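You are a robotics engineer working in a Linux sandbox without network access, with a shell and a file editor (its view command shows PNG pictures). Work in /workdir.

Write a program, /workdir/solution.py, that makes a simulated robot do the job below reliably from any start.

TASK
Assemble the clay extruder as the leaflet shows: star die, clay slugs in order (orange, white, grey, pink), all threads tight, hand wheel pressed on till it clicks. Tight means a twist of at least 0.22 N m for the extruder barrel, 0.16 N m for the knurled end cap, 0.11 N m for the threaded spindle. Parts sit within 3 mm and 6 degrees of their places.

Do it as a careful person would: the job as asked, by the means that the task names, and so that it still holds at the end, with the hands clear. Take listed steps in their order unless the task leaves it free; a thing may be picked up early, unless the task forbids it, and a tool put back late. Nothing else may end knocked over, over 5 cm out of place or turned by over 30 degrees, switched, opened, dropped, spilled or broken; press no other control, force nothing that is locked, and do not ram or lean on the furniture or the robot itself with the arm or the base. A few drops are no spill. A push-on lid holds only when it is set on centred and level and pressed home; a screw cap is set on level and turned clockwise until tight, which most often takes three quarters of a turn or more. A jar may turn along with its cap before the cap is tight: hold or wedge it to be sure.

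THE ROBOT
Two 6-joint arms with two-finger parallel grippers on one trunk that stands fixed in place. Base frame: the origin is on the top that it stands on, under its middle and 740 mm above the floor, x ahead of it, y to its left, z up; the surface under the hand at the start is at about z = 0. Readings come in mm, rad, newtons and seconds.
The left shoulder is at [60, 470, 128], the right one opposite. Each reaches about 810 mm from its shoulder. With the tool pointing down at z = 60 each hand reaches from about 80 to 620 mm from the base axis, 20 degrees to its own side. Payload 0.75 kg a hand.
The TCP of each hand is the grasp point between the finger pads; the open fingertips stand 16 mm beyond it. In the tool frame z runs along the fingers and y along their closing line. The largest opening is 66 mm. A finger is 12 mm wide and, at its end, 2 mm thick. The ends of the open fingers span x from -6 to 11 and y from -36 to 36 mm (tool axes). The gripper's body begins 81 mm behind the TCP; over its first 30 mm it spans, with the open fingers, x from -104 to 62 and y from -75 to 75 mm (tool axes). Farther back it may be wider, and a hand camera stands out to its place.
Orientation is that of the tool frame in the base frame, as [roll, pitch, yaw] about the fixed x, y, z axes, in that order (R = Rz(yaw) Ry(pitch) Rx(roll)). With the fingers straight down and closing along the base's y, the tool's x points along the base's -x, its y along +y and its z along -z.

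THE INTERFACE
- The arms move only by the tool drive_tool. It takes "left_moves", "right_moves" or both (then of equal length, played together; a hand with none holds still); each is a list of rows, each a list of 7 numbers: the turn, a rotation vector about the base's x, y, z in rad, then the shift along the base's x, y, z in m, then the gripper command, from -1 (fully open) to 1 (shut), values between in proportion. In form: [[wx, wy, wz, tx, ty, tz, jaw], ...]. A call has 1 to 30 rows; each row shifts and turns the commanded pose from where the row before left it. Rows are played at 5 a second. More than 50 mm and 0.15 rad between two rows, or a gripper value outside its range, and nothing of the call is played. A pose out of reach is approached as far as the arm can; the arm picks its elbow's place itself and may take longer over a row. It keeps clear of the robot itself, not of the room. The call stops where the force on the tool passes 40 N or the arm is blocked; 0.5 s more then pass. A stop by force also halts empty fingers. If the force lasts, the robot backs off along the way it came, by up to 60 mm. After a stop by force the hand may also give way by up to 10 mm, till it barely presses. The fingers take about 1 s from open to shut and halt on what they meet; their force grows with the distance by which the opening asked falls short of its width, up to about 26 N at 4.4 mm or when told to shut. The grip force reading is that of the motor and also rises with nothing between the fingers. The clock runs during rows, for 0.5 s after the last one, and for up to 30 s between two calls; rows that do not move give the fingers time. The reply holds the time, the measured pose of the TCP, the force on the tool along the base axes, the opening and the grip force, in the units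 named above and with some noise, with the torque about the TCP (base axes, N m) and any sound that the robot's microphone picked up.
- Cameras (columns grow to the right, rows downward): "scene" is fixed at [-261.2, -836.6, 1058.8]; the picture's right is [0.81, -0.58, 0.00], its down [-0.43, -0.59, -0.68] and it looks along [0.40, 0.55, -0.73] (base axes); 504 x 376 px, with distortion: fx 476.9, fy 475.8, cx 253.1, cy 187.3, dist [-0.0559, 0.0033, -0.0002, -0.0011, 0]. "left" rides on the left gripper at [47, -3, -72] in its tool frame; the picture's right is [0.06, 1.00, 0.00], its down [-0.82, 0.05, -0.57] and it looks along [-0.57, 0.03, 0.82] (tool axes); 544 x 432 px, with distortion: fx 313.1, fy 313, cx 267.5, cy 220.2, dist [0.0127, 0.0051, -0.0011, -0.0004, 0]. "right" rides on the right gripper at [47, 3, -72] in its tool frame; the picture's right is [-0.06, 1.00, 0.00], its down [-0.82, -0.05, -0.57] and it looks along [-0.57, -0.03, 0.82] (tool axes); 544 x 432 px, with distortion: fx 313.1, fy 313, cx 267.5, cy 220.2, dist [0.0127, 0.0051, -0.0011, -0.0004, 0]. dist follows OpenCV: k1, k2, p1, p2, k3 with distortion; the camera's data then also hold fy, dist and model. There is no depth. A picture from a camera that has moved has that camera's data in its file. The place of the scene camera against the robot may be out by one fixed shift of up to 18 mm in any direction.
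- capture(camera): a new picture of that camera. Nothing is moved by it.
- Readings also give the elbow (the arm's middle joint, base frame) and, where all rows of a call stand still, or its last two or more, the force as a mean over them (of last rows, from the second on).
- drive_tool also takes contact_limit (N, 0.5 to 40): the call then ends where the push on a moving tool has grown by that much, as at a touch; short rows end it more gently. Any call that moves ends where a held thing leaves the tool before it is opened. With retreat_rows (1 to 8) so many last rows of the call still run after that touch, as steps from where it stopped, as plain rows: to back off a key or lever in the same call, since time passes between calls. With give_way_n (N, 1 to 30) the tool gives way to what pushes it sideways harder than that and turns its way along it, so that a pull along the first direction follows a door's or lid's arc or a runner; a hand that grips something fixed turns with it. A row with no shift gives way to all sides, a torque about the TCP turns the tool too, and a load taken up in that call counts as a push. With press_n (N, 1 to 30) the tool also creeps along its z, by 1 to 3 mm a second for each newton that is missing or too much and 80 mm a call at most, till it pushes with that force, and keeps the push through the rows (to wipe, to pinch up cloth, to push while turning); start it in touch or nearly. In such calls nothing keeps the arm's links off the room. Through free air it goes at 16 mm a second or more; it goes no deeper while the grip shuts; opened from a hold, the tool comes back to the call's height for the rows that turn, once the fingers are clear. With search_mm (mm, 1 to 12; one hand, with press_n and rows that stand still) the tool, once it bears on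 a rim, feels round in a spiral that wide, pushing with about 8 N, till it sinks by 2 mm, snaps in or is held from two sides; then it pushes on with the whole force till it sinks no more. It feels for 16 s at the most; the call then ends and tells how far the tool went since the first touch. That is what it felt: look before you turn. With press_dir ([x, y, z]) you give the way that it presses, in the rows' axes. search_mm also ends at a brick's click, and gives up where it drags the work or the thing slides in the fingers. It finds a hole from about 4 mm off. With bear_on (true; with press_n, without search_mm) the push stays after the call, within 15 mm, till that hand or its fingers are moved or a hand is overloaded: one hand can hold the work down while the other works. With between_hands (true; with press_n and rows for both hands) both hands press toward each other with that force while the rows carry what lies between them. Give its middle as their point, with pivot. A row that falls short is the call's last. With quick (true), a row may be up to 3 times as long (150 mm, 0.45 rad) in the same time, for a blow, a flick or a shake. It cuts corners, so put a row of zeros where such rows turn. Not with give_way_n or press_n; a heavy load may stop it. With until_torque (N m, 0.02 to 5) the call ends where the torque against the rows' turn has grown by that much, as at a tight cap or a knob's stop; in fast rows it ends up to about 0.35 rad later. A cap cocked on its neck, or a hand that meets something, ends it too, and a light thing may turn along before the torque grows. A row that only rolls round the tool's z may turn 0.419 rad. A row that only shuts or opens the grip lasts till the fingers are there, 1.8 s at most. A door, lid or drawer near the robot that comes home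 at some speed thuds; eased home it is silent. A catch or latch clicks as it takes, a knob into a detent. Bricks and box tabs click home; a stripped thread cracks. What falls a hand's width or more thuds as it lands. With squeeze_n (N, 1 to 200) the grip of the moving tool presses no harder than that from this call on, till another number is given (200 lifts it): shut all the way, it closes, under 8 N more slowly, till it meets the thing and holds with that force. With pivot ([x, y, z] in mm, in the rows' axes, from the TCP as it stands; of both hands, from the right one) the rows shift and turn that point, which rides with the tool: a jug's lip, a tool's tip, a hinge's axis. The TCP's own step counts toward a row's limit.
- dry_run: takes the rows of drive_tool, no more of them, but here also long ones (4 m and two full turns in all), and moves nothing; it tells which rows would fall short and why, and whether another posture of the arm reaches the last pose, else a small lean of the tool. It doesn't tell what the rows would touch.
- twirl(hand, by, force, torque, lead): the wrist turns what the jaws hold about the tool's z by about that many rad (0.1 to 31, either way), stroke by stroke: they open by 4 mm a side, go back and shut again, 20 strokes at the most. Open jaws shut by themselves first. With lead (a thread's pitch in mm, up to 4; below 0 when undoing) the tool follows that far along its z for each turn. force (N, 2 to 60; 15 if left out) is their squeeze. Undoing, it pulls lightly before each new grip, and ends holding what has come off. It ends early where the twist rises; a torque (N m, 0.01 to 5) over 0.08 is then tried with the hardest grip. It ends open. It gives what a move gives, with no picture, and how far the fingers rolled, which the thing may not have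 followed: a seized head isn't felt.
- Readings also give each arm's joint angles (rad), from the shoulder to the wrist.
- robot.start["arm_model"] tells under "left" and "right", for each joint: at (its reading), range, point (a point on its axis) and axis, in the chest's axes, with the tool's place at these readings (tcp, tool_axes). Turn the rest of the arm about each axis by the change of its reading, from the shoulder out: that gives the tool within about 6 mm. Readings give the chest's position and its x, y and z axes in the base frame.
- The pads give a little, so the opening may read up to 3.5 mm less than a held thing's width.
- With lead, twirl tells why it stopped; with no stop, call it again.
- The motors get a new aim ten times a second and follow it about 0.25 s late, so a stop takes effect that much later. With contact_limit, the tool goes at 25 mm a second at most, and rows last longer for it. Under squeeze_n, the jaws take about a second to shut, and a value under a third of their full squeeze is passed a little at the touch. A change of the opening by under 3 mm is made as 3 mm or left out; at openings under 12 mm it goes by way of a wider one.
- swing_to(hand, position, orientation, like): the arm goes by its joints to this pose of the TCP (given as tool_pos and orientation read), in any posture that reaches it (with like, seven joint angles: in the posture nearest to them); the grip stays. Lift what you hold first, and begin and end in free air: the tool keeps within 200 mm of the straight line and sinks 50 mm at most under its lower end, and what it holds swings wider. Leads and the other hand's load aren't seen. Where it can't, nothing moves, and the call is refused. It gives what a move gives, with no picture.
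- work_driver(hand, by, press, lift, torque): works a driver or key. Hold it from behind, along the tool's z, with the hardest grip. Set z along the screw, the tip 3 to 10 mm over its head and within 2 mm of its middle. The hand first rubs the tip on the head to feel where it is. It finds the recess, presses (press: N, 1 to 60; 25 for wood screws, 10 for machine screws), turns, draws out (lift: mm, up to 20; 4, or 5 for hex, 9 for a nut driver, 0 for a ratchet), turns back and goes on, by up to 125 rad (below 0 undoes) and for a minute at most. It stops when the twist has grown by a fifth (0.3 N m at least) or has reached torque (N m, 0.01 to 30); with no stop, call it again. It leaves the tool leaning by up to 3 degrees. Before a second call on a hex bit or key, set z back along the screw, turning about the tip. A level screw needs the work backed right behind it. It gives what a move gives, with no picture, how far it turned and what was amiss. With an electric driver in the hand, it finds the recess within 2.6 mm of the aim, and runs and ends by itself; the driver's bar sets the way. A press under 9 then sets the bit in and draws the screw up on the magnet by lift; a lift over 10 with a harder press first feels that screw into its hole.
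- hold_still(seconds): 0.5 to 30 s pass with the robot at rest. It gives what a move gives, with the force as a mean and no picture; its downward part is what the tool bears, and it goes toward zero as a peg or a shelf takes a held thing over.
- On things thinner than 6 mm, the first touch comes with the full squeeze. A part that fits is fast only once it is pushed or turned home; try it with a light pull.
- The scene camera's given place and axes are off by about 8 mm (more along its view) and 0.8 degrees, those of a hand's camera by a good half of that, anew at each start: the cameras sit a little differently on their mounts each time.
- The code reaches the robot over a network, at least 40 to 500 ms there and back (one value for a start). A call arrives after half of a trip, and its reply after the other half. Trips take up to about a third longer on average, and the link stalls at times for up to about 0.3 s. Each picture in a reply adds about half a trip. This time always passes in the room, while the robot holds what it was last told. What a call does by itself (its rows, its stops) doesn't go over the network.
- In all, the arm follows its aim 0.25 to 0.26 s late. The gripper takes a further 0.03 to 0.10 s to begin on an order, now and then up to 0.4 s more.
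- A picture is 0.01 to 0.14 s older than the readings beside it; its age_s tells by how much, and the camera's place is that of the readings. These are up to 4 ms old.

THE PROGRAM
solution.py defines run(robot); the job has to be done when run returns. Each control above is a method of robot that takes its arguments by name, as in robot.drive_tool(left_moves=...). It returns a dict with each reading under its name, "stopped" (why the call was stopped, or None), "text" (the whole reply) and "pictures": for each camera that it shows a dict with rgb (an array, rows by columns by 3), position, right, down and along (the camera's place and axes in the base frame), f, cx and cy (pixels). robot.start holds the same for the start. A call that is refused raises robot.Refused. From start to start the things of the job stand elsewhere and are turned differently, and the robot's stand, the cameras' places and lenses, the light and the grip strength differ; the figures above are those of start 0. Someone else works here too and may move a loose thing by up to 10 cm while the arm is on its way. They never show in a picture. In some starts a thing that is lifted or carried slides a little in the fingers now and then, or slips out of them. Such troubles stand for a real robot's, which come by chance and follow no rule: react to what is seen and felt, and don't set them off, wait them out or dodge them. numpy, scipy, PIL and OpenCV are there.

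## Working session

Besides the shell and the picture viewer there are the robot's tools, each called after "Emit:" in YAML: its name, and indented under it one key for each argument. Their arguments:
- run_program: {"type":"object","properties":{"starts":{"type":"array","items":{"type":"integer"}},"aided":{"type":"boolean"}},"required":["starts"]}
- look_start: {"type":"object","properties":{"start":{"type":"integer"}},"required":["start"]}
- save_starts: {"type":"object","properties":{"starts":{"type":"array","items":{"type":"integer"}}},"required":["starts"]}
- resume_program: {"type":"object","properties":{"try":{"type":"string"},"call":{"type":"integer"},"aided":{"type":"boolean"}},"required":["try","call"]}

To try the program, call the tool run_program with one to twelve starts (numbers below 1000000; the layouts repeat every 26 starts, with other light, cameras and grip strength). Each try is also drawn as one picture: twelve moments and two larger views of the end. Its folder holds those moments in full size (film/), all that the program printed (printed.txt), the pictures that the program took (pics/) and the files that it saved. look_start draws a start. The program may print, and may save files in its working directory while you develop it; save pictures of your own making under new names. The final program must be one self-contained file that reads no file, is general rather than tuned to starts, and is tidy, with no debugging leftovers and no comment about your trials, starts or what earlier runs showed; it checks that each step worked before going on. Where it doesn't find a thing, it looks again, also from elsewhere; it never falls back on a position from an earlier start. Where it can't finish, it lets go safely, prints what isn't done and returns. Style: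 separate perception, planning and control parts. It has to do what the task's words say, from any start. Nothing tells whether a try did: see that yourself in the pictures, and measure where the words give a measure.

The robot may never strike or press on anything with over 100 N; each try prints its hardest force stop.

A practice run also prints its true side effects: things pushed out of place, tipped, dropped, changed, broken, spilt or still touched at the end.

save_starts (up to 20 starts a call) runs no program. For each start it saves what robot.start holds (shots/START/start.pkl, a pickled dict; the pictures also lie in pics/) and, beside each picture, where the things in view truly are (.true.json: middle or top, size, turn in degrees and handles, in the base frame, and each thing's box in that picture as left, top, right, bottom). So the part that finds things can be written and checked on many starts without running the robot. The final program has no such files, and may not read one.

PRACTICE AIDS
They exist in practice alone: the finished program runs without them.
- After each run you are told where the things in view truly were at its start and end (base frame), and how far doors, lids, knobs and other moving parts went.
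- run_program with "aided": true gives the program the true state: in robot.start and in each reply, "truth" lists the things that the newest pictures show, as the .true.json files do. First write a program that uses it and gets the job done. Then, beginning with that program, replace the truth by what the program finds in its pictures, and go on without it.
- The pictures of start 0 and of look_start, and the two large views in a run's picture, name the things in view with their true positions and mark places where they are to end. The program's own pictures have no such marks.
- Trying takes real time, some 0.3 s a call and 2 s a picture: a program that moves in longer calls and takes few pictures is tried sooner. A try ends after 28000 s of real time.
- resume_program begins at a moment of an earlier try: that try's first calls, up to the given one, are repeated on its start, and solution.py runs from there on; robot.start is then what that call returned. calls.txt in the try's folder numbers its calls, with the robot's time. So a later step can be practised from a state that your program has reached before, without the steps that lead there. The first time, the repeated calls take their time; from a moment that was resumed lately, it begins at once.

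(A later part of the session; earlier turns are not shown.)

View /workdir/out/scenes0.png

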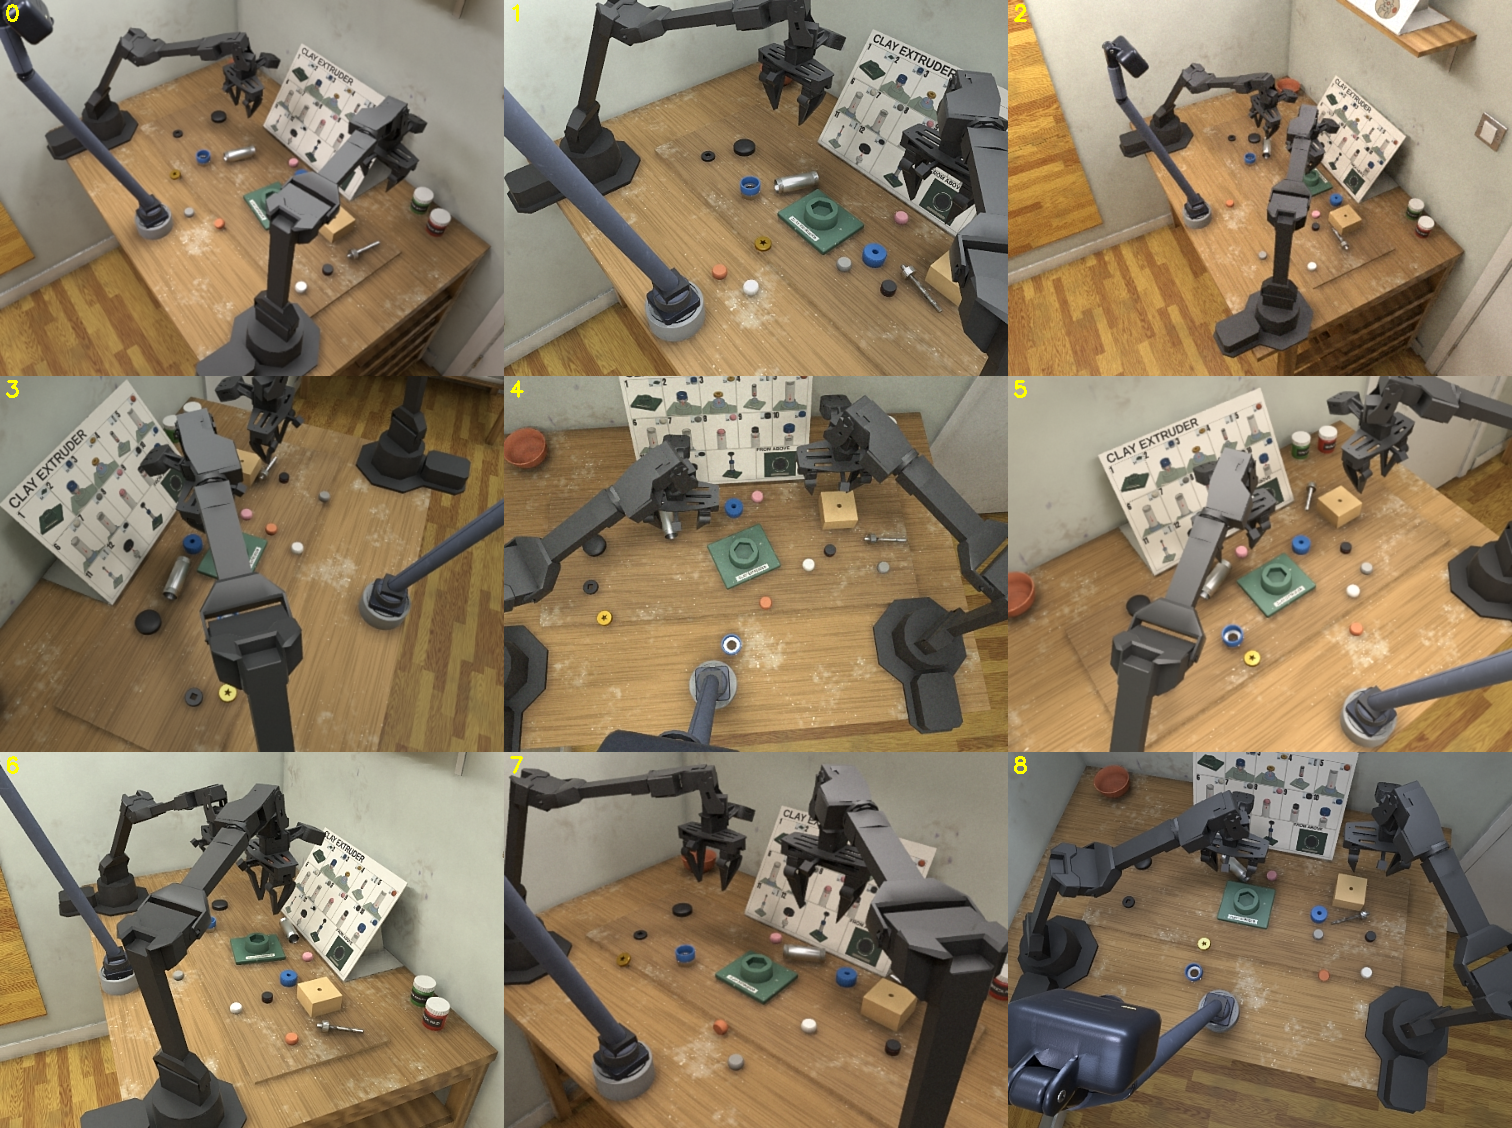

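View /workdir/out/scenes9.png

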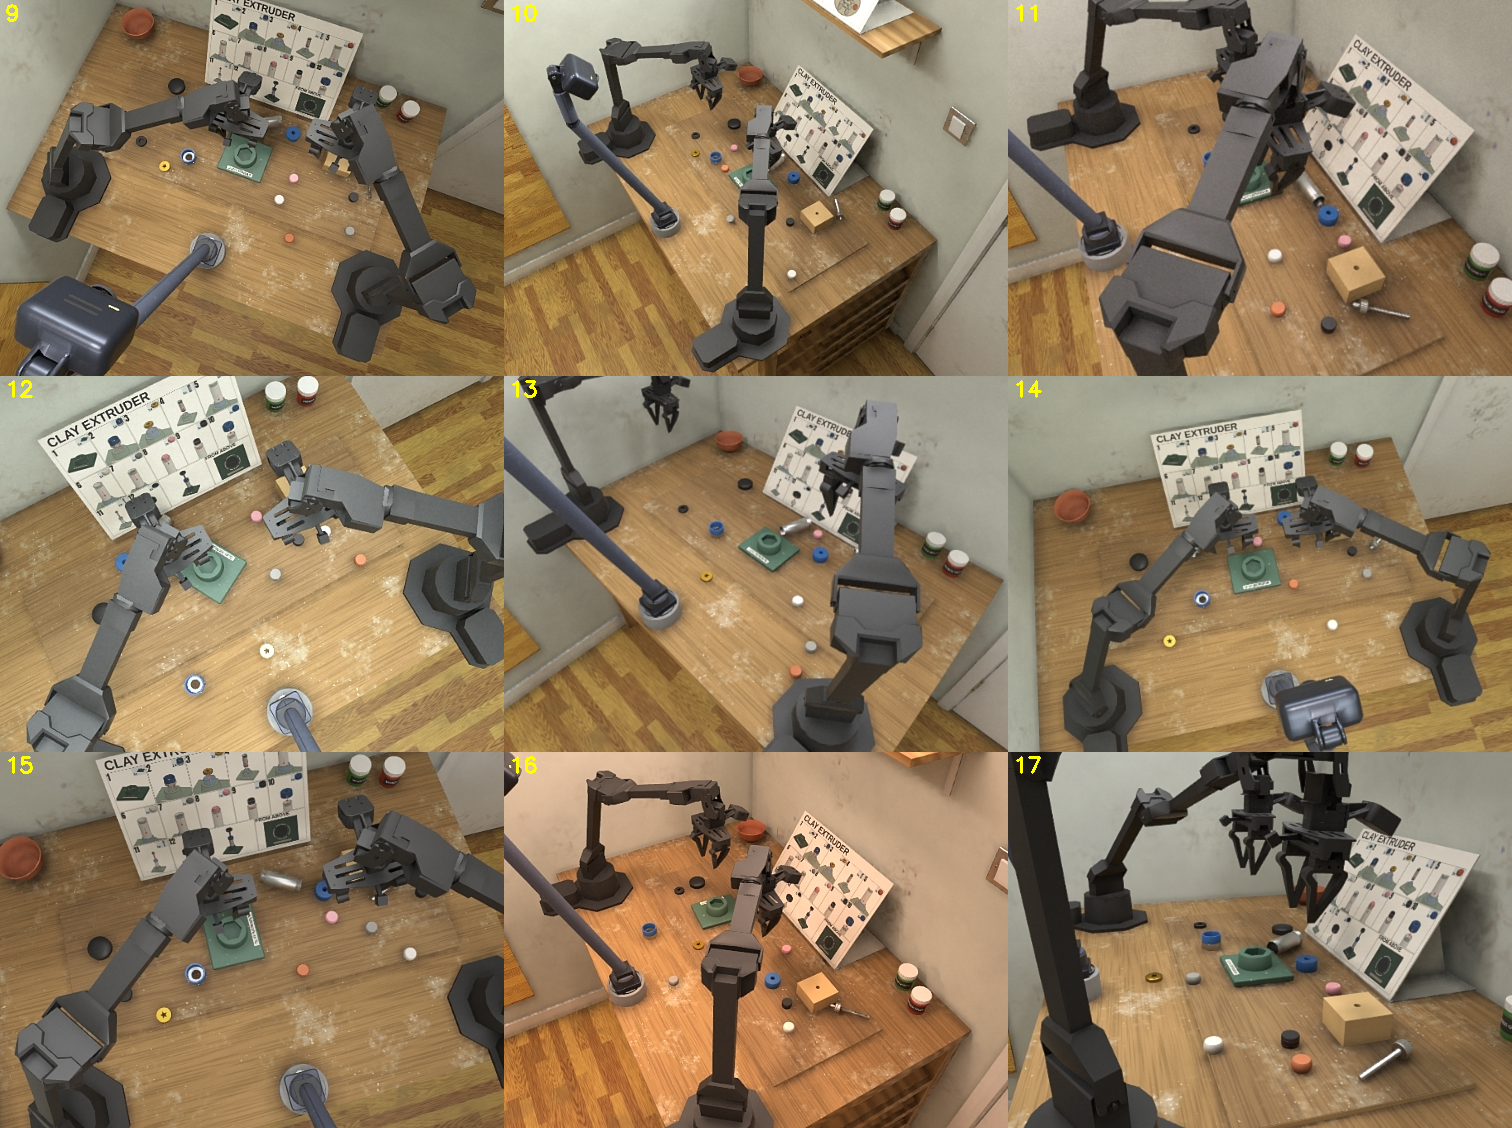

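```bash
cd /workdir; cat > dev/stats.py <<'E'
import json,glob,collections
T=collections.defaultdict(dict)
for s in range(26):
    for c in ('scene','left','right'):
        for t in json.load(open(f'shots/{s}/pics/000_{c}.true.json'))['things']:
            T[t['name']][s]=t
for n,d in T.items():
    print(n, len(d), {tuple(t['size']) for t in d.values()}, {k for t in d.values() for k in t})
    print('   ',' | '.join(f"{s}:{t['centre'][0]:.0f},{t['centre'][1]:.0f},{t['centre'][2]:.0f} y{t['yaw']:.0f} t{t['tilt']}" for s,t in d.items()))
E
python3 dev/stats.py
```

```text
cast extruder stand 26 {(140.0, 120.0, 44.0)} {'yaw', 'tilt', 'size', 'foot_top_z', 'name', 'box', 'centre'}
    0:300,-148,31 y-98 t0 | 1:351,0,31 y-90 t0 | 2:442,-42,31 y91 t0 | 3:351,0,31 y-90 t0 | 4:292,-84,31 y-69 t0 | 5:351,-50,31 y-90 t0 | 6:384,-4,31 y-11 t0 | 7:351,0,31 y-90 t0 | 8:301,0,31 y-90 t0 | 9:301,0,31 y-90 t0 | 10:351,0,31 y-90 t0 | 11:345,63,31 y0 t0 | 12:374,8,31 y30 t0 | 13:351,-50,31 y-90 t0 | 14:351,0,31 y-90 t0 | 15:362,61,31 y-1 t0 | 16:355,166,31 y174 t0 | 17:351,0,31 y-90 t0 | 18:356,-40,31 y84 t0 | 19:351,0,31 y-90 t0 | 20:351,0,31 y-90 t0 | 21:360,19,31 y-7 t0 | 22:370,-120,31 y92 t0 | 23:350,-10,31 y-91 t0 | 24:346,-17,31 y-89 t0 | 25:367,21,31 y-89 t0
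six-sided die holder 26 {(44.0, 46.0, 35.0)} {'yaw', 'tilt', 'size', 'foot_top_z', 'name', 'box', 'centre'}
    0:240,126,27 y-90 t0 | 1:291,160,27 y-90 t0 | 2:291,160,27 y-90 t0 | 3:291,160,27 y-90 t0 | 4:83,-43,18 y-9 t0 | 5:291,110,27 y-90 t0 | 6:291,160,27 y-90 t0 | 7:291,160,27 y-90 t0 | 8:83,88,18 y31 t0 | 9:241,160,27 y-90 t0 | 10:291,160,27 y-90 t0 | 11:291,160,27 y-90 t0 | 12:149,159,18 y39 t0 | 13:291,110,27 y-90 t0 | 14:291,160,27 y-90 t0 | 15:291,160,27 y-90 t0 | 16:133,183,18 y-95 t0 | 17:291,160,27 y-90 t0 | 18:288,83,27 y-88 t0 | 19:291,160,27 y-90 t0 | 20:291,160,27 y-90 t0 | 21:289,169,27 y-92 t0 | 22:291,160,27 y-90 t0 | 23:124,71,18 y46 t0 | 24:283,142,27 y-89 t0 | 25:291,160,27 y-90 t0
star die 25 {(34.0, 34.0, 9.0)} {'yaw', 'tilt', 'size', 'foot_top_z', 'name', 'box', 'centre'}
    0:141,134,9 y88 t18 | 1:219,27,14 y110 t0 | 2:307,-50,14 y-29 t0 | 3:235,294,14 y85 t0 | 4:165,240,14 y-169 t0 | 5:233,102,14 y100 t0 | 7:202,274,12 y112 t30 | 8:166,85,14 y-100 t0 | 9:191,222,14 y146 t0 | 10:244,239,14 y-124 t0 | 11:216,66,14 y172 t0 | 12:138,-20,5 y-66 t0 | 13:159,7,5 y-93 t0 | 14:196,269,10 y-61 t21 | 15:224,249,14 y101 t0 | 16:241,61,14 y-16 t0 | 17:151,34,5 y121 t0 | 18:228,189,14 y-80 t0 | 19:149,-61,5 y-64 t0 | 20:241,-21,14 y-28 t0 | 21:195,-56,13 y126 t34 | 22:140,30,5 y63 t0 | 23:256,155,14 y-93 t0 | 24:210,92,14 y-101 t0 | 25:227,321,14 y-117 t0
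orange clay slug 25 {(27.0, 27.0, 16.0)} {'yaw', 'tilt', 'size', 'foot_top_z', 'name', 'box', 'centre'}
    0:144,-110,13 y-38 t27 | 1:113,28,8 y-164 t0 | 2:128,4,8 y129 t0 | 3:297,-108,17 y-175 t0 | 4:174,-126,17 y127 t0 | 5:159,-120,8 y34 t0 | 6:325,-363,17 y116 t0 | 7:188,-48,13 y-87 t90 | 8:149,-240,14 y1 t38 | 9:118,-206,8 y-11 t0 | 10:298,104,17 y-145 t0 | 11:275,-274,17 y-27 t0 | 12:219,-316,17 y22 t0 | 13:112,-353,8 y-92 t0 | 14:286,-104,17 y11 t0 | 15:242,-70,17 y-5 t0 | 17:322,-344,17 y155 t0 | 18:205,52,17 y-169 t0 | 19:182,-160,8 y-42 t0 | 20:236,-91,17 y-71 t0 | 21:254,-63,17 y8 t0 | 22:83,-269,8 y-38 t0 | 23:268,-416,17 y91 t0 | 24:207,-19,17 y-107 t0 | 25:218,50,17 y172 t0
white clay slug 26 {(27.0, 27.0, 16.0)} {'yaw', 'tilt', 'size', 'foot_top_z', 'name', 'box', 'centre'}
    0:195,-402,17 y18 t0 | 1:138,-38,8 y-15 t0 | 2:242,-374,17 y95 t0 | 3:221,-77,17 y49 t0 | 4:259,-235,17 y-174 t0 | 5:233,-178,17 y13 t0 | 6:244,-221,17 y-128 t0 | 7:298,-176,17 y-107 t0 | 8:178,-347,17 y163 t0 | 9:214,-141,17 y-158 t0 | 10:246,-398,17 y-12 t0 | 11:320,-159,17 y124 t0 | 12:320,-278,17 y172 t0 | 13:262,-233,17 y-166 t0 | 14:148,-184,8 y-65 t0 | 15:216,-314,17 y26 t0 | 16:320,-321,17 y-126 t0 | 17:215,-265,17 y-10 t0 | 18:263,-268,17 y-86 t0 | 19:242,-192,17 y10 t0 | 20:113,-98,8 y99 t0 | 21:233,-396,17 y-151 t0 | 22:255,-133,17 y176 t0 | 23:210,-401,17 y-112 t0 | 24:206,-152,17 y82 t0 | 25:209,-291,17 y35 t0
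grey clay slug 25 {(27.0, 27.0, 16.0)} {'yaw', 'tilt', 'size', 'foot_top_z', 'name', 'box', 'centre'}
    0:99,-22,8 y-73 t0 | 1:305,-112,17 y60 t0 | 2:124,-255,8 y-117 t0 | 3:208,-262,17 y-169 t0 | 4:240,-412,17 y-76 t0 | 5:261,-247,17 y-54 t0 | 6:148,-31,8 y121 t0 | 7:146,-125,8 y125 t0 | 8:255,-207,17 y151 t0 | 9:197,-365,17 y50 t0 | 10:198,-104,13 y-115 t32 | 12:285,-122,17 y-148 t0 | 13:185,-338,8 y99 t0 | 14:274,-321,17 y18 t0 | 15:297,-249,17 y-45 t0 | 16:124,-27,8 y121 t0 | 17:222,-20,17 y139 t0 | 18:311,-369,17 y-58 t0 | 19:259,-271,17 y94 t0 | 20:319,-161,17 y-105 t0 | 21:215,-175,17 y134 t0 | 22:314,-382,17 y11 t0 | 23:250,-67,17 y-128 t0 | 24:248,-104,17 y-80 t0 | 25:319,-307,17 y-109 t0
pink clay slug 26 {(27.0, 27.0, 16.0)} {'yaw', 'tilt', 'size', 'foot_top_z', 'name', 'box', 'centre'}
    0:458,-50,17 y-152 t0 | 1:489,-102,17 y38 t0 | 2:373,-193,17 y6 t0 | 3:371,-130,17 y77 t0 | 4:447,-128,17 y2 t0 | 5:476,-40,17 y-57 t0 | 6:501,-91,17 y-34 t0 | 7:495,60,17 y142 t0 | 8:404,-50,17 y-57 t0 | 9:291,-160,17 y-90 t0 | 10:382,177,17 y17 t0 | 11:471,-183,17 y-27 t0 | 12:433,-151,17 y153 t0 | 13:499,-116,17 y25 t0 | 14:442,-30,17 y73 t0 | 15:344,-169,17 y31 t0 | 16:461,-84,17 y35 t0 | 17:464,-134,17 y-139 t0 | 18:378,-250,17 y-48 t0 | 19:485,18,17 y-159 t0 | 20:392,112,17 y178 t0 | 21:509,-30,17 y14 t0 | 22:504,80,17 y-121 t0 | 23:372,-159,17 y-95 t0 | 24:457,-111,17 y-149 t0 | 25:481,24,17 y140 t0
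extruder piston 26 {(28.0, 28.0, 18.0)} {'yaw', 'tilt', 'size', 'foot_top_z', 'name', 'box', 'centre'}
    0:281,-404,18 y66 t0 | 1:328,-202,18 y-93 t0 | 2:341,-240,18 y-90 t0 | 3:327,-287,18 y103 t0 | 4:291,-290,18 y-90 t0 | 5:336,-250,18 y142 t0 | 6:329,-212,18 y-15 t0 | 7:351,-326,18 y-176 t0 | 8:279,-345,18 y-133 t0 | 9:297,-346,18 y-111 t0 | 10:359,-230,18 y-63 t0 | 11:346,-340,18 y117 t0 | 12:332,-211,18 y-19 t0 | 13:356,-323,18 y25 t0 | 14:352,-299,18 y-170 t0 | 15:350,-392,18 y-152 t0 | 16:356,-254,18 y-155 t0 | 17:328,-281,18 y-25 t0 | 18:357,-444,18 y-2 t0 | 19:340,-120,18 y-92 t0 | 20:339,-403,18 y-12 t0 | 21:330,-293,18 y10 t0 | 22:328,-262,18 y163 t0 | 23:328,-321,18 y80 t0 | 24:337,-301,18 y-147 t0 | 25:361,-223,18 y8 t0
extruder barrel 26 {(34.0, 34.0, 95.0)} {'yaw', 'tilt', 'size', 'foot_top_z', 'name', 'box', 'centre'}
    0:342,75,26 y73 t90 | 1:385,112,26 y-105 t90 | 2:385,195,26 y-31 t90 | 3:439,105,26 y8 t90 | 4:398,95,26 y-70 t90 | 5:440,57,26 y-155 t90 | 6:505,43,26 y-32 t90 | 7:478,-36,26 y-148 t90 | 8:404,56,26 y165 t90 | 9:429,-23,26 y-172 t90 | 10:465,18,26 y103 t90 | 11:469,-16,26 y-176 t90 | 12:507,80,26 y-154 t90 | 13:471,-51,26 y-91 t90 | 14:482,154,26 y80 t90 | 15:456,-80,26 y177 t90 | 16:470,142,26 y137 t90 | 17:451,105,26 y174 t90 | 18:503,3,26 y114 t90 | 19:392,145,26 y152 t90 | 20:497,8,26 y16 t90 | 21:499,109,26 y-130 t90 | 22:390,151,26 y-100 t90 | 23:473,-28,26 y-87 t90 | 24:482,132,26 y-90 t90 | 25:460,143,26 y155 t90
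knurled end cap 26 {(45.0, 45.0, 23.0)} {'yaw', 'tilt', 'size', 'foot_top_z', 'name', 'box', 'centre'}
    0:436,-115,21 y-55 t0 | 1:365,-135,21 y-178 t0 | 2:474,-170,21 y-115 t0 | 3:452,5,21 y93 t0 | 4:418,-68,21 y-24 t0 | 5:406,-167,21 y-46 t0 | 6:409,-164,21 y-15 t0 | 7:472,-153,21 y-18 t0 | 8:312,-199,21 y98 t0 | 9:424,-112,21 y123 t0 | 10:486,-75,21 y43 t0 | 11:473,-107,21 y101 t0 | 12:480,179,21 y6 t0 | 13:433,-176,21 y22 t0 | 14:500,-127,21 y51 t0 | 15:409,-171,21 y-39 t0 | 16:362,-169,21 y50 t0 | 17:458,-14,21 y-139 t0 | 18:346,-184,21 y167 t0 | 19:486,140,21 y0 t0 | 20:503,-158,21 y-20 t0 | 21:419,-140,21 y29 t0 | 22:478,-76,21 y96 t0 | 23:361,134,21 y31 t0 | 24:473,48,21 y-139 t0 | 25:350,-125,21 y80 t0
threaded spindle 26 {(28.0, 28.0, 108.0)} {'yaw', 'tilt', 'size', 'foot_top_z', 'name', 'box', 'centre'}
    0:397,-413,20 y-68 t84 | 1:374,-240,20 y-100 t83 | 2:386,-322,20 y82 t83 | 3:379,-306,20 y-92 t83 | 4:310,-429,20 y-93 t83 | 5:528,-297,14 y40 t90 | 6:440,-376,20 y-26 t83 | 7:534,-265,16 y18 t77 | 8:319,-285,20 y116 t83 | 9:362,-374,20 y-156 t83 | 10:533,-277,16 y59 t77 | 11:450,-354,20 y-34 t83 | 12:390,-363,20 y-54 t83 | 13:508,-288,20 y-103 t83 | 14:375,-397,20 y-119 t84 | 15:379,-319,20 y-67 t83 | 16:487,-359,20 y-47 t83 | 17:437,-372,20 y-158 t83 | 18:416,-438,20 y101 t83 | 19:400,-379,20 y141 t83 | 20:567,-228,14 y-122 t90 | 21:521,-260,16 y17 t77 | 22:387,-372,20 y15 t83 | 23:510,-276,20 y-121 t83 | 24:384,-409,20 y-18 t83 | 25:435,-368,20 y68 t83
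hand wheel 26 {(54.0, 54.0, 19.0)} {'yaw', 'tilt', 'size', 'foot_top_z', 'name', 'centre'}
    0:396,279,19 y-14 t0 | 1:378,294,19 y15 t0 | 2:371,277,19 y-156 t0 | 3:448,221,19 y-113 t0 | 4:344,270,19 y144 t0 | 5:484,231,19 y-153 t0 | 6:365,282,19 y21 t0 | 7:439,334,19 y-96 t0 | 8:373,328,19 y-25 t0 | 9:453,295,19 y-167 t0 | 10:454,295,19 y-99 t0 | 11:406,337,19 y-126 t0 | 12:394,277,19 y28 t0 | 13:525,223,19 y22 t0 | 14:449,326,19 y26 t0 | 15:408,359,19 y-160 t0 | 16:360,332,19 y-52 t0 | 17:485,225,19 y-58 t0 | 18:431,222,19 y24 t0 | 19:440,341,19 y139 t0 | 20:493,231,19 y8 t0 | 21:389,346,19 y156 t0 | 22:421,319,19 y134 t0 | 23:464,222,19 y164 t0 | 24:519,270,19 y46 t0 | 25:502,226,19 y-177 t0
extruder ware board 26 {(880.0, 330.0, 9.0)} {'yaw', 'tilt', 'size', 'foot_top_z', 'name', 'box', 'centre'}
    0:320,-35,5 y-90 t0 | 1:371,0,5 y-90 t0 | 2:371,0,5 y-90 t0 | 3:371,0,5 y-90 t0 | 4:321,-50,5 y-90 t0 | 5:371,-50,5 y-90 t0 | 6:371,0,5 y-90 t0 | 7:371,0,5 y-90 t0 | 8:321,0,5 y-90 t0 | 9:321,0,5 y-90 t0 | 10:371,0,5 y-90 t0 | 11:371,0,5 y-90 t0 | 12:371,0,5 y-90 t0 | 13:371,-50,5 y-90 t0 | 14:371,0,5 y-90 t0 | 15:371,0,5 y-90 t0 | 16:371,0,5 y-90 t0 | 17:371,0,5 y-90 t0 | 18:372,-75,5 y-88 t0 | 19:371,0,5 y-90 t0 | 20:371,0,5 y-90 t0 | 21:364,7,5 y-92 t0 | 22:371,0,5 y-90 t0 | 23:370,-10,5 y-91 t0 | 24:366,-16,5 y-89 t0 | 25:371,0,5 y-90 t0
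spindle block 26 {(80.0, 80.0, 45.0)} {'yaw', 'tilt', 'size', 'foot_top_z', 'name', 'box', 'centre'}
    0:389,-305,32 y-90 t0 | 1:441,-270,32 y-90 t0 | 2:441,-270,32 y-90 t0 | 3:441,-270,32 y-90 t0 | 4:391,-320,32 y-90 t0 | 5:441,-320,32 y-90 t0 | 6:441,-270,32 y-90 t0 | 7:441,-270,32 y-90 t0 | 8:391,-270,32 y-90 t0 | 9:391,-270,32 y-90 t0 | 10:441,-270,32 y-90 t0 | 11:441,-270,32 y-90 t0 | 12:441,-270,32 y-90 t0 | 13:441,-320,32 y-90 t0 | 14:441,-270,32 y-90 t0 | 15:441,-270,32 y-90 t0 | 16:441,-270,32 y-90 t0 | 17:441,-270,32 y-90 t0 | 18:449,-343,32 y-88 t0 | 19:441,-270,32 y-90 t0 | 20:441,-270,32 y-90 t0 | 21:427,-265,32 y-92 t0 | 22:441,-270,32 y-90 t0 | 23:436,-281,32 y-91 t0 | 24:441,-285,32 y-89 t0 | 25:441,-270,32 y-90 t0
clay extruder leaflet 25 {(420.0, 193.0, 265.0)} {'yaw', 'tilt', 'size', 'foot_top_z', 'name', 'box', 'centre'}
    0:594,-50,133 y-90 t0 | 1:644,0,133 y-90 t0 | 2:644,0,133 y-90 t0 | 3:644,0,133 y-90 t0 | 4:594,-50,133 y-90 t0 | 5:644,-50,133 y-90 t0 | 6:644,0,133 y-90 t0 | 7:644,0,133 y-90 t0 | 8:594,0,133 y-90 t0 | 9:598,9,133 y-91 t0 | 10:644,0,133 y-90 t0 | 11:644,0,133 y-90 t0 | 12:650,-22,133 y-90 t0 | 14:644,0,133 y-90 t0 | 15:645,28,133 y-90 t0 | 16:644,0,133 y-90 t0 | 17:648,25,133 y-89 t0 | 18:644,-50,133 y-90 t0 | 19:644,0,133 y-90 t0 | 20:644,0,133 y-90 t0 | 21:644,0,133 y-90 t0 | 22:644,0,133 y-90 t0 | 23:644,0,133 y-90 t0 | 24:644,0,133 y-90 t0 | 25:644,0,133 y-90 t0
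sealed red paint pot 1 {(52.0, 52.0, 62.0)} {'yaw', 'tilt', 'size', 'foot_top_z', 'name', 'box', 'centre'}
    0:616,-477,31 y-78 t0
square die 21 {(34.0, 34.0, 9.0)} {'yaw', 'tilt', 'size', 'foot_top_z', 'name', 'centre'}
    1:291,325,14 y-90 t0 | 2:291,325,14 y-90 t0 | 3:291,325,14 y-90 t0 | 4:241,275,14 y-90 t0 | 7:291,325,14 y-90 t0 | 8:241,325,14 y-90 t0 | 9:241,325,14 y-90 t0 | 10:291,325,14 y-90 t0 | 11:291,325,14 y-90 t0 | 13:291,275,14 y-90 t0 | 15:291,325,14 y-90 t0 | 16:291,325,14 y-90 t0 | 17:291,325,14 y-90 t0 | 18:283,248,14 y-88 t0 | 19:291,325,14 y-90 t0 | 20:291,325,14 y-90 t0 | 21:293,334,14 y-92 t0 | 22:291,325,14 y-90 t0 | 23:294,316,14 y-91 t0 | 24:281,307,14 y-89 t0 | 25:291,325,14 y-90 t0
terracotta pinch bowl 1 {(110.0, 107.0, 51.0)} {'yaw', 'tilt', 'size', 'foot_top_z', 'name', 'centre'}
    13:666,453,26 y-90 t0
```

```bash
cd /workdir; cat > solution.py <<'E'
import numpy as np, pickle
from scipy.spatial.transform import Rotation as Rot
def pose(r,h):
    return np.array(r[h+'_tool_pos']), Rot.from_euler('xyz',r[h+'_orientation'])
def run(robot):
    print([m for m in dir(robot) if not m.startswith('_')])
    st={'r':robot.start}
    def go(h,p,R,jaw=-1):
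        p0,R0=pose(st['r'],h)
        d=np.array(p)-p0; w=(R*R0.inv()).as_rotvec()
        n=int(max(np.linalg.norm(d)/30,np.linalg.norm(w)/0.12,1))+1
        r=robot.drive_tool(**{h+'_moves':[list(w/n)+list(d/n/1000)+[jaw]]*n})
        st['r']=r
        print(h,p,'->',r[h+'_tool_pos'],r[h+'_orientation'],r['time_s'],r['stopped'],list(r.get('pictures',{})))
        return r
    D=Rot.from_euler('xyz',[np.pi,0,np.pi])
    def pitch(a): return Rot.from_euler('y',-np.radians(a))*D
    r=go('left',[400,60,240],pitch(20)); print(r['text']); print(r.keys())
    r=robot.capture(camera='left'); print(r['text']); print(r.keys())
    for p in ([430,70,260],[450,-30,260],[450,-140,260],[420,-140,170],[420,-30,170],[420,70,170]):
        go('left',p,pitch(20)); robot.capture(camera='left')
E
```

```text
(no output)
```

Emit:
run_program:
  starts: [0]

```text
start 0: the program ran to its end; ended at 8 s after 14 calls; force stops 0; side effects: none; picture: runs/003_start0/film.png
truly, at the start (base frame, mm): cast extruder stand middle [300.0, -148.0, 31.0], turned -98.0 degrees; six-sided die holder middle [240.0, 126.0, 27.0], turned -90.0 degrees; star die middle [141.0, 134.0, 9.0], turned 88.0 degrees; orange clay slug middle [144.0, -110.0, 13.0], turned -38.0 degrees; white clay slug middle [195.0, -402.0, 17.0], turned 18.0 degrees; grey clay slug middle [99.0, -22.0, 8.0], turned -73.0 degrees; pink clay slug middle [458.0, -50.0, 17.0], turned -152.0 degrees; extruder piston middle [281.0, -404.0, 18.0], turned 66.0 degrees; extruder barrel middle [342.0, 75.0, 26.0], turned 73.0 degrees; knurled end cap middle [436.0, -115.0, 21.0], turned -55.0 degrees; threaded spindle middle [397.0, -413.0, 20.0], turned -68.0 degrees; hand wheel middle [396.0, 279.0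, 19.0], turned -14.0 degrees; extruder ware board middle [320.0, -35.0, 5.0], turned -90.0 degrees; spindle block middle [389.0, -305.0, 32.0], turned -90.0 degrees; clay extruder leaflet middle [594.0, -50.0, 133.0], turned -90.0 degrees; sealed red paint pot middle [616.0, -477.0, 31.0], turned -78.0 degrees
truly, at the end (base frame, mm): cast extruder stand middle [300.0, -148.0, 31.0], turned -98.0 degrees; six-sided die holder middle [240.0, 126.0, 27.0], turned -90.0 degrees; star die middle [141.0, 134.0, 9.0], turned 88.0 degrees; orange clay slug middle [144.0, -110.0, 13.0], turned -38.0 degrees; white clay slug middle [195.0, -402.0, 17.0], turned 18.0 degrees; grey clay slug middle [99.0, -22.0, 8.0], turned -73.0 degrees; pink clay slug middle [458.0, -50.0, 17.0], turned -152.0 degrees; extruder piston middle [281.0, -404.0, 18.0], turned 66.0 degrees; extruder barrel middle [342.0, 75.0, 26.0], turned 73.0 degrees; knurled end cap middle [436.0, -115.0, 21.0], turned -55.0 degrees; threaded spindle middle [397.0, -413.0, 20.0], turned -68.0 degrees; hand wheel middle [396.0, 279.0, 19.0], turned -14.0 degrees; extruder ware board middle [320.0, -35.0, 5.0], turned -90.0 degrees; clay extruder leaflet middle [594.0, -50.0, 133.0], turned -90.0 degrees; spindle block middle [389.0, -305.0, 32.0], turned -90.0 degrees; sealed red paint pot middle [616.0, -477.0, 31.0], turned -78.0 degrees
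['Refused', 'start']
left [400, 60, 240] -> [401.7, 58.7, 231.8] [3.134, 0.339, 3.133] 1.5 None []
time_s: 1.5
left_tool_pos: [401.7, 58.7, 231.8]
left_orientation: [3.134, 0.339, 3.133]
left_force: [3.0, -4.8, 2.2]
left_moment: [0.02, 0.04, -0.01]
left_gripper_width: 66.0
left_grasp_force: 0.0
left_joint angles: [0.981, 0.527, 0.0, 0.833, -0.283, 1.592, 0.941]
left_elbow: [172.0, 302.0, 357.0]
right_tool_pos: [420.8, -387.0, 255.2]
right_orientation: [-3.136, -0.017, 3.141]
right_force: [0.6, -0.5, 0.6]
right_moment: [0.04, 0.01, 0.04]
right_gripper_width: 66.0
right_grasp_force: 0.0
right_joint angles: [0.227, 0.054, 0.0, 1.415, 0.0, 1.691, 0.227]
right_elbow: [134.0, -453.0, 423.9]
left joints allow a turn about the tool's z of: [3.84, -2.094]
chest position: [-0.0, -0.0, 128.2]
chest axes: [[1.0, 0.0, 0.0], [0.0, 1.0, 0.0], [0.0, 0.0, 1.0]]
dict_keys(['stopped', 'text', 'time_s', 'left_tool_pos', 'left_orientation', 'left_force', 'left_moment', 'left_gripper_width', 'left_grasp_force', 'left_joint angles', 'left_elbow', 'right_tool_pos', 'right_orientation', 'right_force', 'right_moment', 'right_gripper_width', 'right_grasp_force', 'right_joint angles', 'right_elbow', "left joints allow a turn about the tool's z of", 'chest position', 'chest axes', 'pictures'])
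taken
dict_keys(['stopped', 'text', 'taken', 'pictures'])
left [430, 70, 260] -> [428.1, 71.9, 268.8] [-3.134, 0.354, -3.14] 2.5 None []
left [450, -30, 260] -> [432.8, 58.6, 267.1] [-3.129, 0.352, -3.135] 3.5 None []
left [450, -140, 260] -> [433.1, 58.2, 266.6] [-3.129, 0.352, -3.135] 4.4 None []
left [420, -140, 170] -> [431.7, 55.0, 263.5] [-3.131, 0.352, -3.137] 5.3 None []
left [420, -30, 170] -> [425.8, 26.6, 229.7] [-3.138, 0.354, 3.135] 6.4 None []
left [420, 70, 170] -> [417.4, 66.6, 163.6] [3.136, 0.346, 3.136] 7.7 None []
```

```bash
cd /workdir; ls -R runs/003_start0; cat runs/003_start0/calls.txt; cat > dev/m.py <<'E'
import sys,cv2,numpy as np
# usage: m.py out cols scale files...
out,cols,sc=sys.argv[1],int(sys.argv[2]),float(sys.argv[3])
ims=[]
for f in sys.argv[4:]:
    rot=f.endswith('@'); f=f.rstrip('@')
    im=cv2.imread(f)
    if rot: im=im[::-1,::-1].copy()
    im=cv2.resize(im,None,fx=sc,fy=sc,interpolation=cv2.INTER_CUBIC if sc>1 else cv2.INTER_AREA)
    cv2.putText(im,'/'.join(f.split('/')[-1:]),(5,15),0,0.5,(0,255,255),1)
    ims.append(im)
H=max(i.shape[0] for i in ims);W=max(i.shape[1] for i in ims)
ims=[np.pad(i,((0,H-i.shape[0]),(0,W-i.shape[1]),(0,0))) for i in ims]
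while len(ims)%cols: ims.append(np.zeros_like(ims[0]))
cv2.imwrite(out,np.vstack([np.hstack(ims[i:i+cols]) for i in range(0,len(ims),cols)]))
E

```

```text
runs/003_start0:
calls.txt
film
film.png
pics
printed.txt
solution.py

runs/003_start0/film:
00_0s.png
01_0s.png
02_0s.png
03_5s.png
04_5s.png
05_5s.png
06_5s.png
07_5s.png
08_5s.png
09_8s.png
10_8s.png
11_8s.png

runs/003_start0/pics:
000_left.json
000_left.png
000_right.json
000_right.png
000_scene.json
000_scene.png
002_left.json
002_left.png
004_left.json
004_left.png
006_left.json
006_left.png
008_left.json
008_left.png
011_left.json
011_left.png
013_left.json
013_left.png
015_left.json
015_left.png
1 1.5 s drive_tool
2 1.5 s capture
3 2.5 s drive_tool
4 2.6 s capture
5 3.5 s drive_tool
6 3.6 s capture
7 4.4 s drive_tool
8 4.4 s capture
9 5.3 s drive_tool
10 5.3 s capture
11 6.4 s drive_tool
12 6.4 s capture
13 7.7 s drive_tool
14 7.8 s capture
```

```bash
cd /workdir; P=runs/003_start0/pics; python3 dev/m.py out/a.png 2 1.6 $P/002_left.png@ $P/004_left.png@ $P/013_left.png@ $P/015_left.png@
```

```text
(no output)
```

View /workdir/out/a.png

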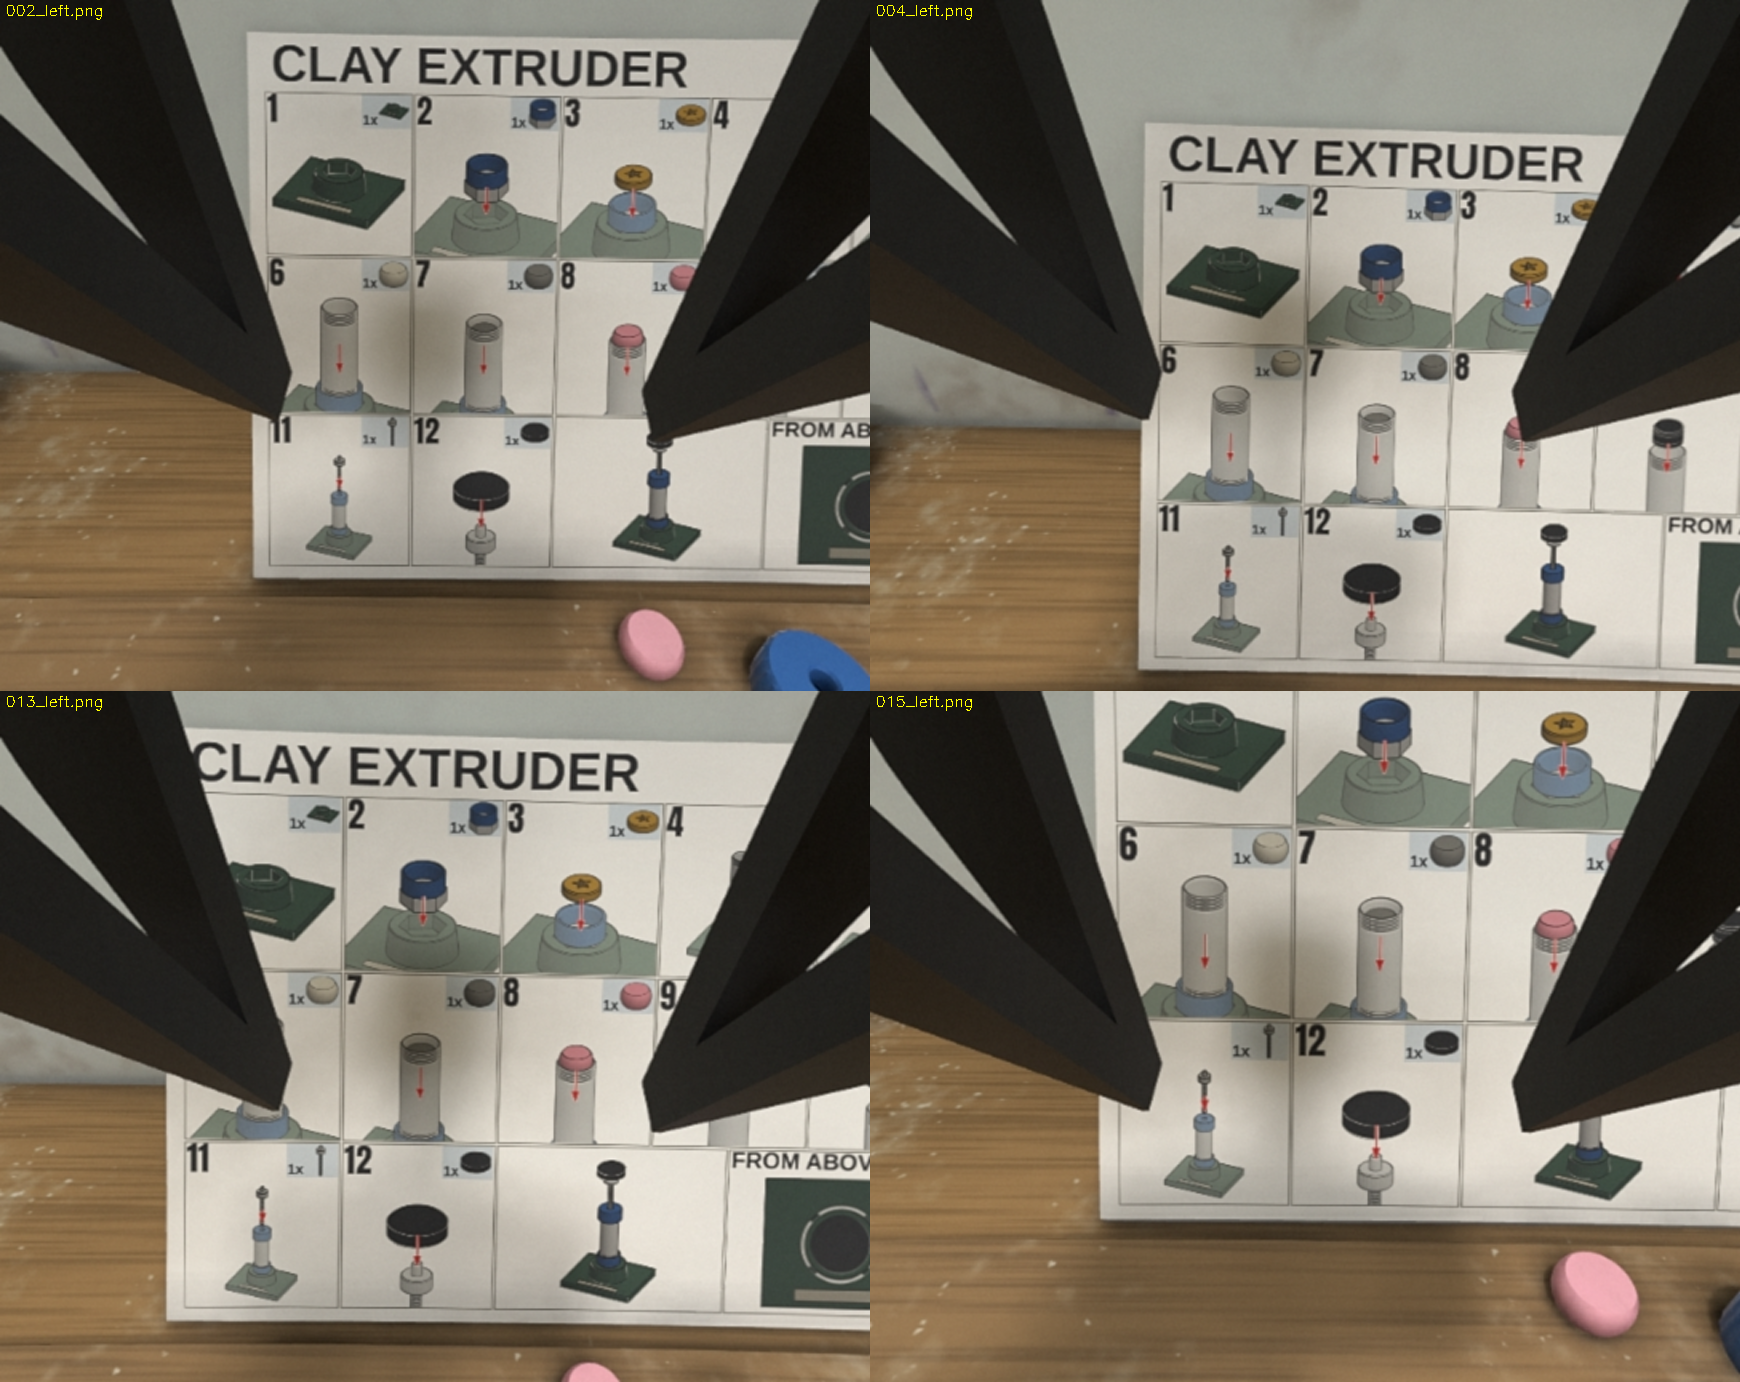

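```bash
cd /workdir; cat > dev/base0.py <<'E'
import numpy as np, pickle, os, sys, time, json
from scipy.spatial.transform import Rotation as Rot
np.set_printoptions(precision=1,suppress=True,linewidth=200)
D=Rot.from_euler('xyz',[np.pi,0,np.pi])
def ori(yaw=0,pitch=0): return Rot.from_euler('z',np.radians(yaw))*Rot.from_euler('y',-np.radians(pitch))*D
class B:
    def __init__(s,robot):
        s.robot=robot; s.r=robot.start; s.jaw={'left':-1,'right':-1}; s.log=[]
        s.cmd={h:s.pose(h) for h in ('left','right')}
    def pose(s,h): return np.array(s.r[h+'_tool_pos']), Rot.from_euler('xyz',s.r[h+'_orientation'])
    def rows(s,h,rows,**k):
        s.r=s.robot.drive_tool(**{h+'_moves':[[float(x) for x in r] for r in rows]},**k)
        s.log.append(('drive',h,rows,k,{a:b for a,b in s.r.items() if a!='pictures'}))
        if s.r['stopped']: print('STOP',s.r['stopped'])
        return s.r
    def go(s,h,p,R=None,jaw=None,step=30,pr=True,**k):
        p0,R0=s.cmd[h]
        if R is None: R=R0
        if jaw is not None: s.jaw[h]=jaw
        d=np.array(p,float)-p0; w=(R*R0.inv()).as_rotvec()
        n=int(max(np.linalg.norm(d)/step,np.linalg.norm(w)/0.12,0))+1
        r=s.rows(h,[list(w/n)+list(d/n/1000)+[s.jaw[h]]]*n,**k)
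        s.cmd[h]=(np.array(p,float),R)
        pm,Rm=s.pose(h)
        if pr: print(h,np.array(p),'err',pm-p,np.degrees((Rm*R.inv()).as_rotvec()),'F',r[h+'_force'],'w',r[h+'_gripper_width'],r['time_s'],[l for l in r['text'].split('\n') if not l.startswith(('left','right','chest','time'))])
        return r
    def cap(s,c):
        r=s.robot.capture(camera=c); s.log.append(('cap',c,r,{a:b for a,b in s.r.items() if a!='pictures'})); return r
    def save(s,n='log.pkl'): pickle.dump((s.robot.start,s.log),open(n,'wb'))
E
cat dev/base0.py > solution.py; cat >> solution.py <<'E'
def run(robot):
    print(os.getcwd(), os.path.exists('/workdir/dev'), os.cpu_count())
    b=B(robot)
    b.go('left',[330,250,230],ori(0,0))
    b.go('right',[420,-170,230],ori(0,20)); b.cap('right')
    b.go('right',[440,-130,200],ori(0,25)); b.cap('right')
    b.go('right',[400,-130,130],ori(0,0)); b.cap('right')
    b.go('right',[300,-148,130],ori(0,0)); b.cap('right')
    b.go('right',[300,-148,80],ori(0,0)); b.cap('right')
    b.go('right',[300,-148,130],ori(0,0))
    b.go('right',[397,-413,130],ori(0,0))
    b.go('right',[397,-413,60],ori(0,0)); b.cap('right')
    b.go('right',[281,-404,55],ori(0,0)); b.cap('right')
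    b.go('right',[281,-404,100],ori(0,0))
    b.go('right',[389,-305,100],ori(0,0)); b.cap('right')
    b.go('right',[436,-115,100],ori(0,0))
    b.go('right',[436,-115,60],ori(0,0)); b.cap('right')
    b.go('right',[300,-300,150],ori(0,0))
    b.go('left',[396,279,60],ori(0,0)); b.cap('left')
    b.go('left',[342,75,75],ori(-17,0)); b.cap('left')
    b.go('left',[342,75,75],ori(-100,0)); b.cap('left')
    b.go('left',[240,126,75],ori(0,0)); b.cap('left')
    b.go('left',[200,126,75],ori(0,-30)); b.cap('left')
    b.go('left',[141,134,75],ori(0,0))
    b.go('left',[141,134,45],ori(0,0)); b.cap('left')
    p=np.array([250.,100,150]); b.go('left',p,ori(0,0))
    for ax in range(3):
        for s in [1]*8+[-1]*12+[1]*4:
            p=p.copy(); p[ax]+=s*1.5; b.go('left',p,pr=False); print(ax,p,b.pose('left')[0],b.r['left_force'])
    b.save()
E
```

```text
(no output)
```

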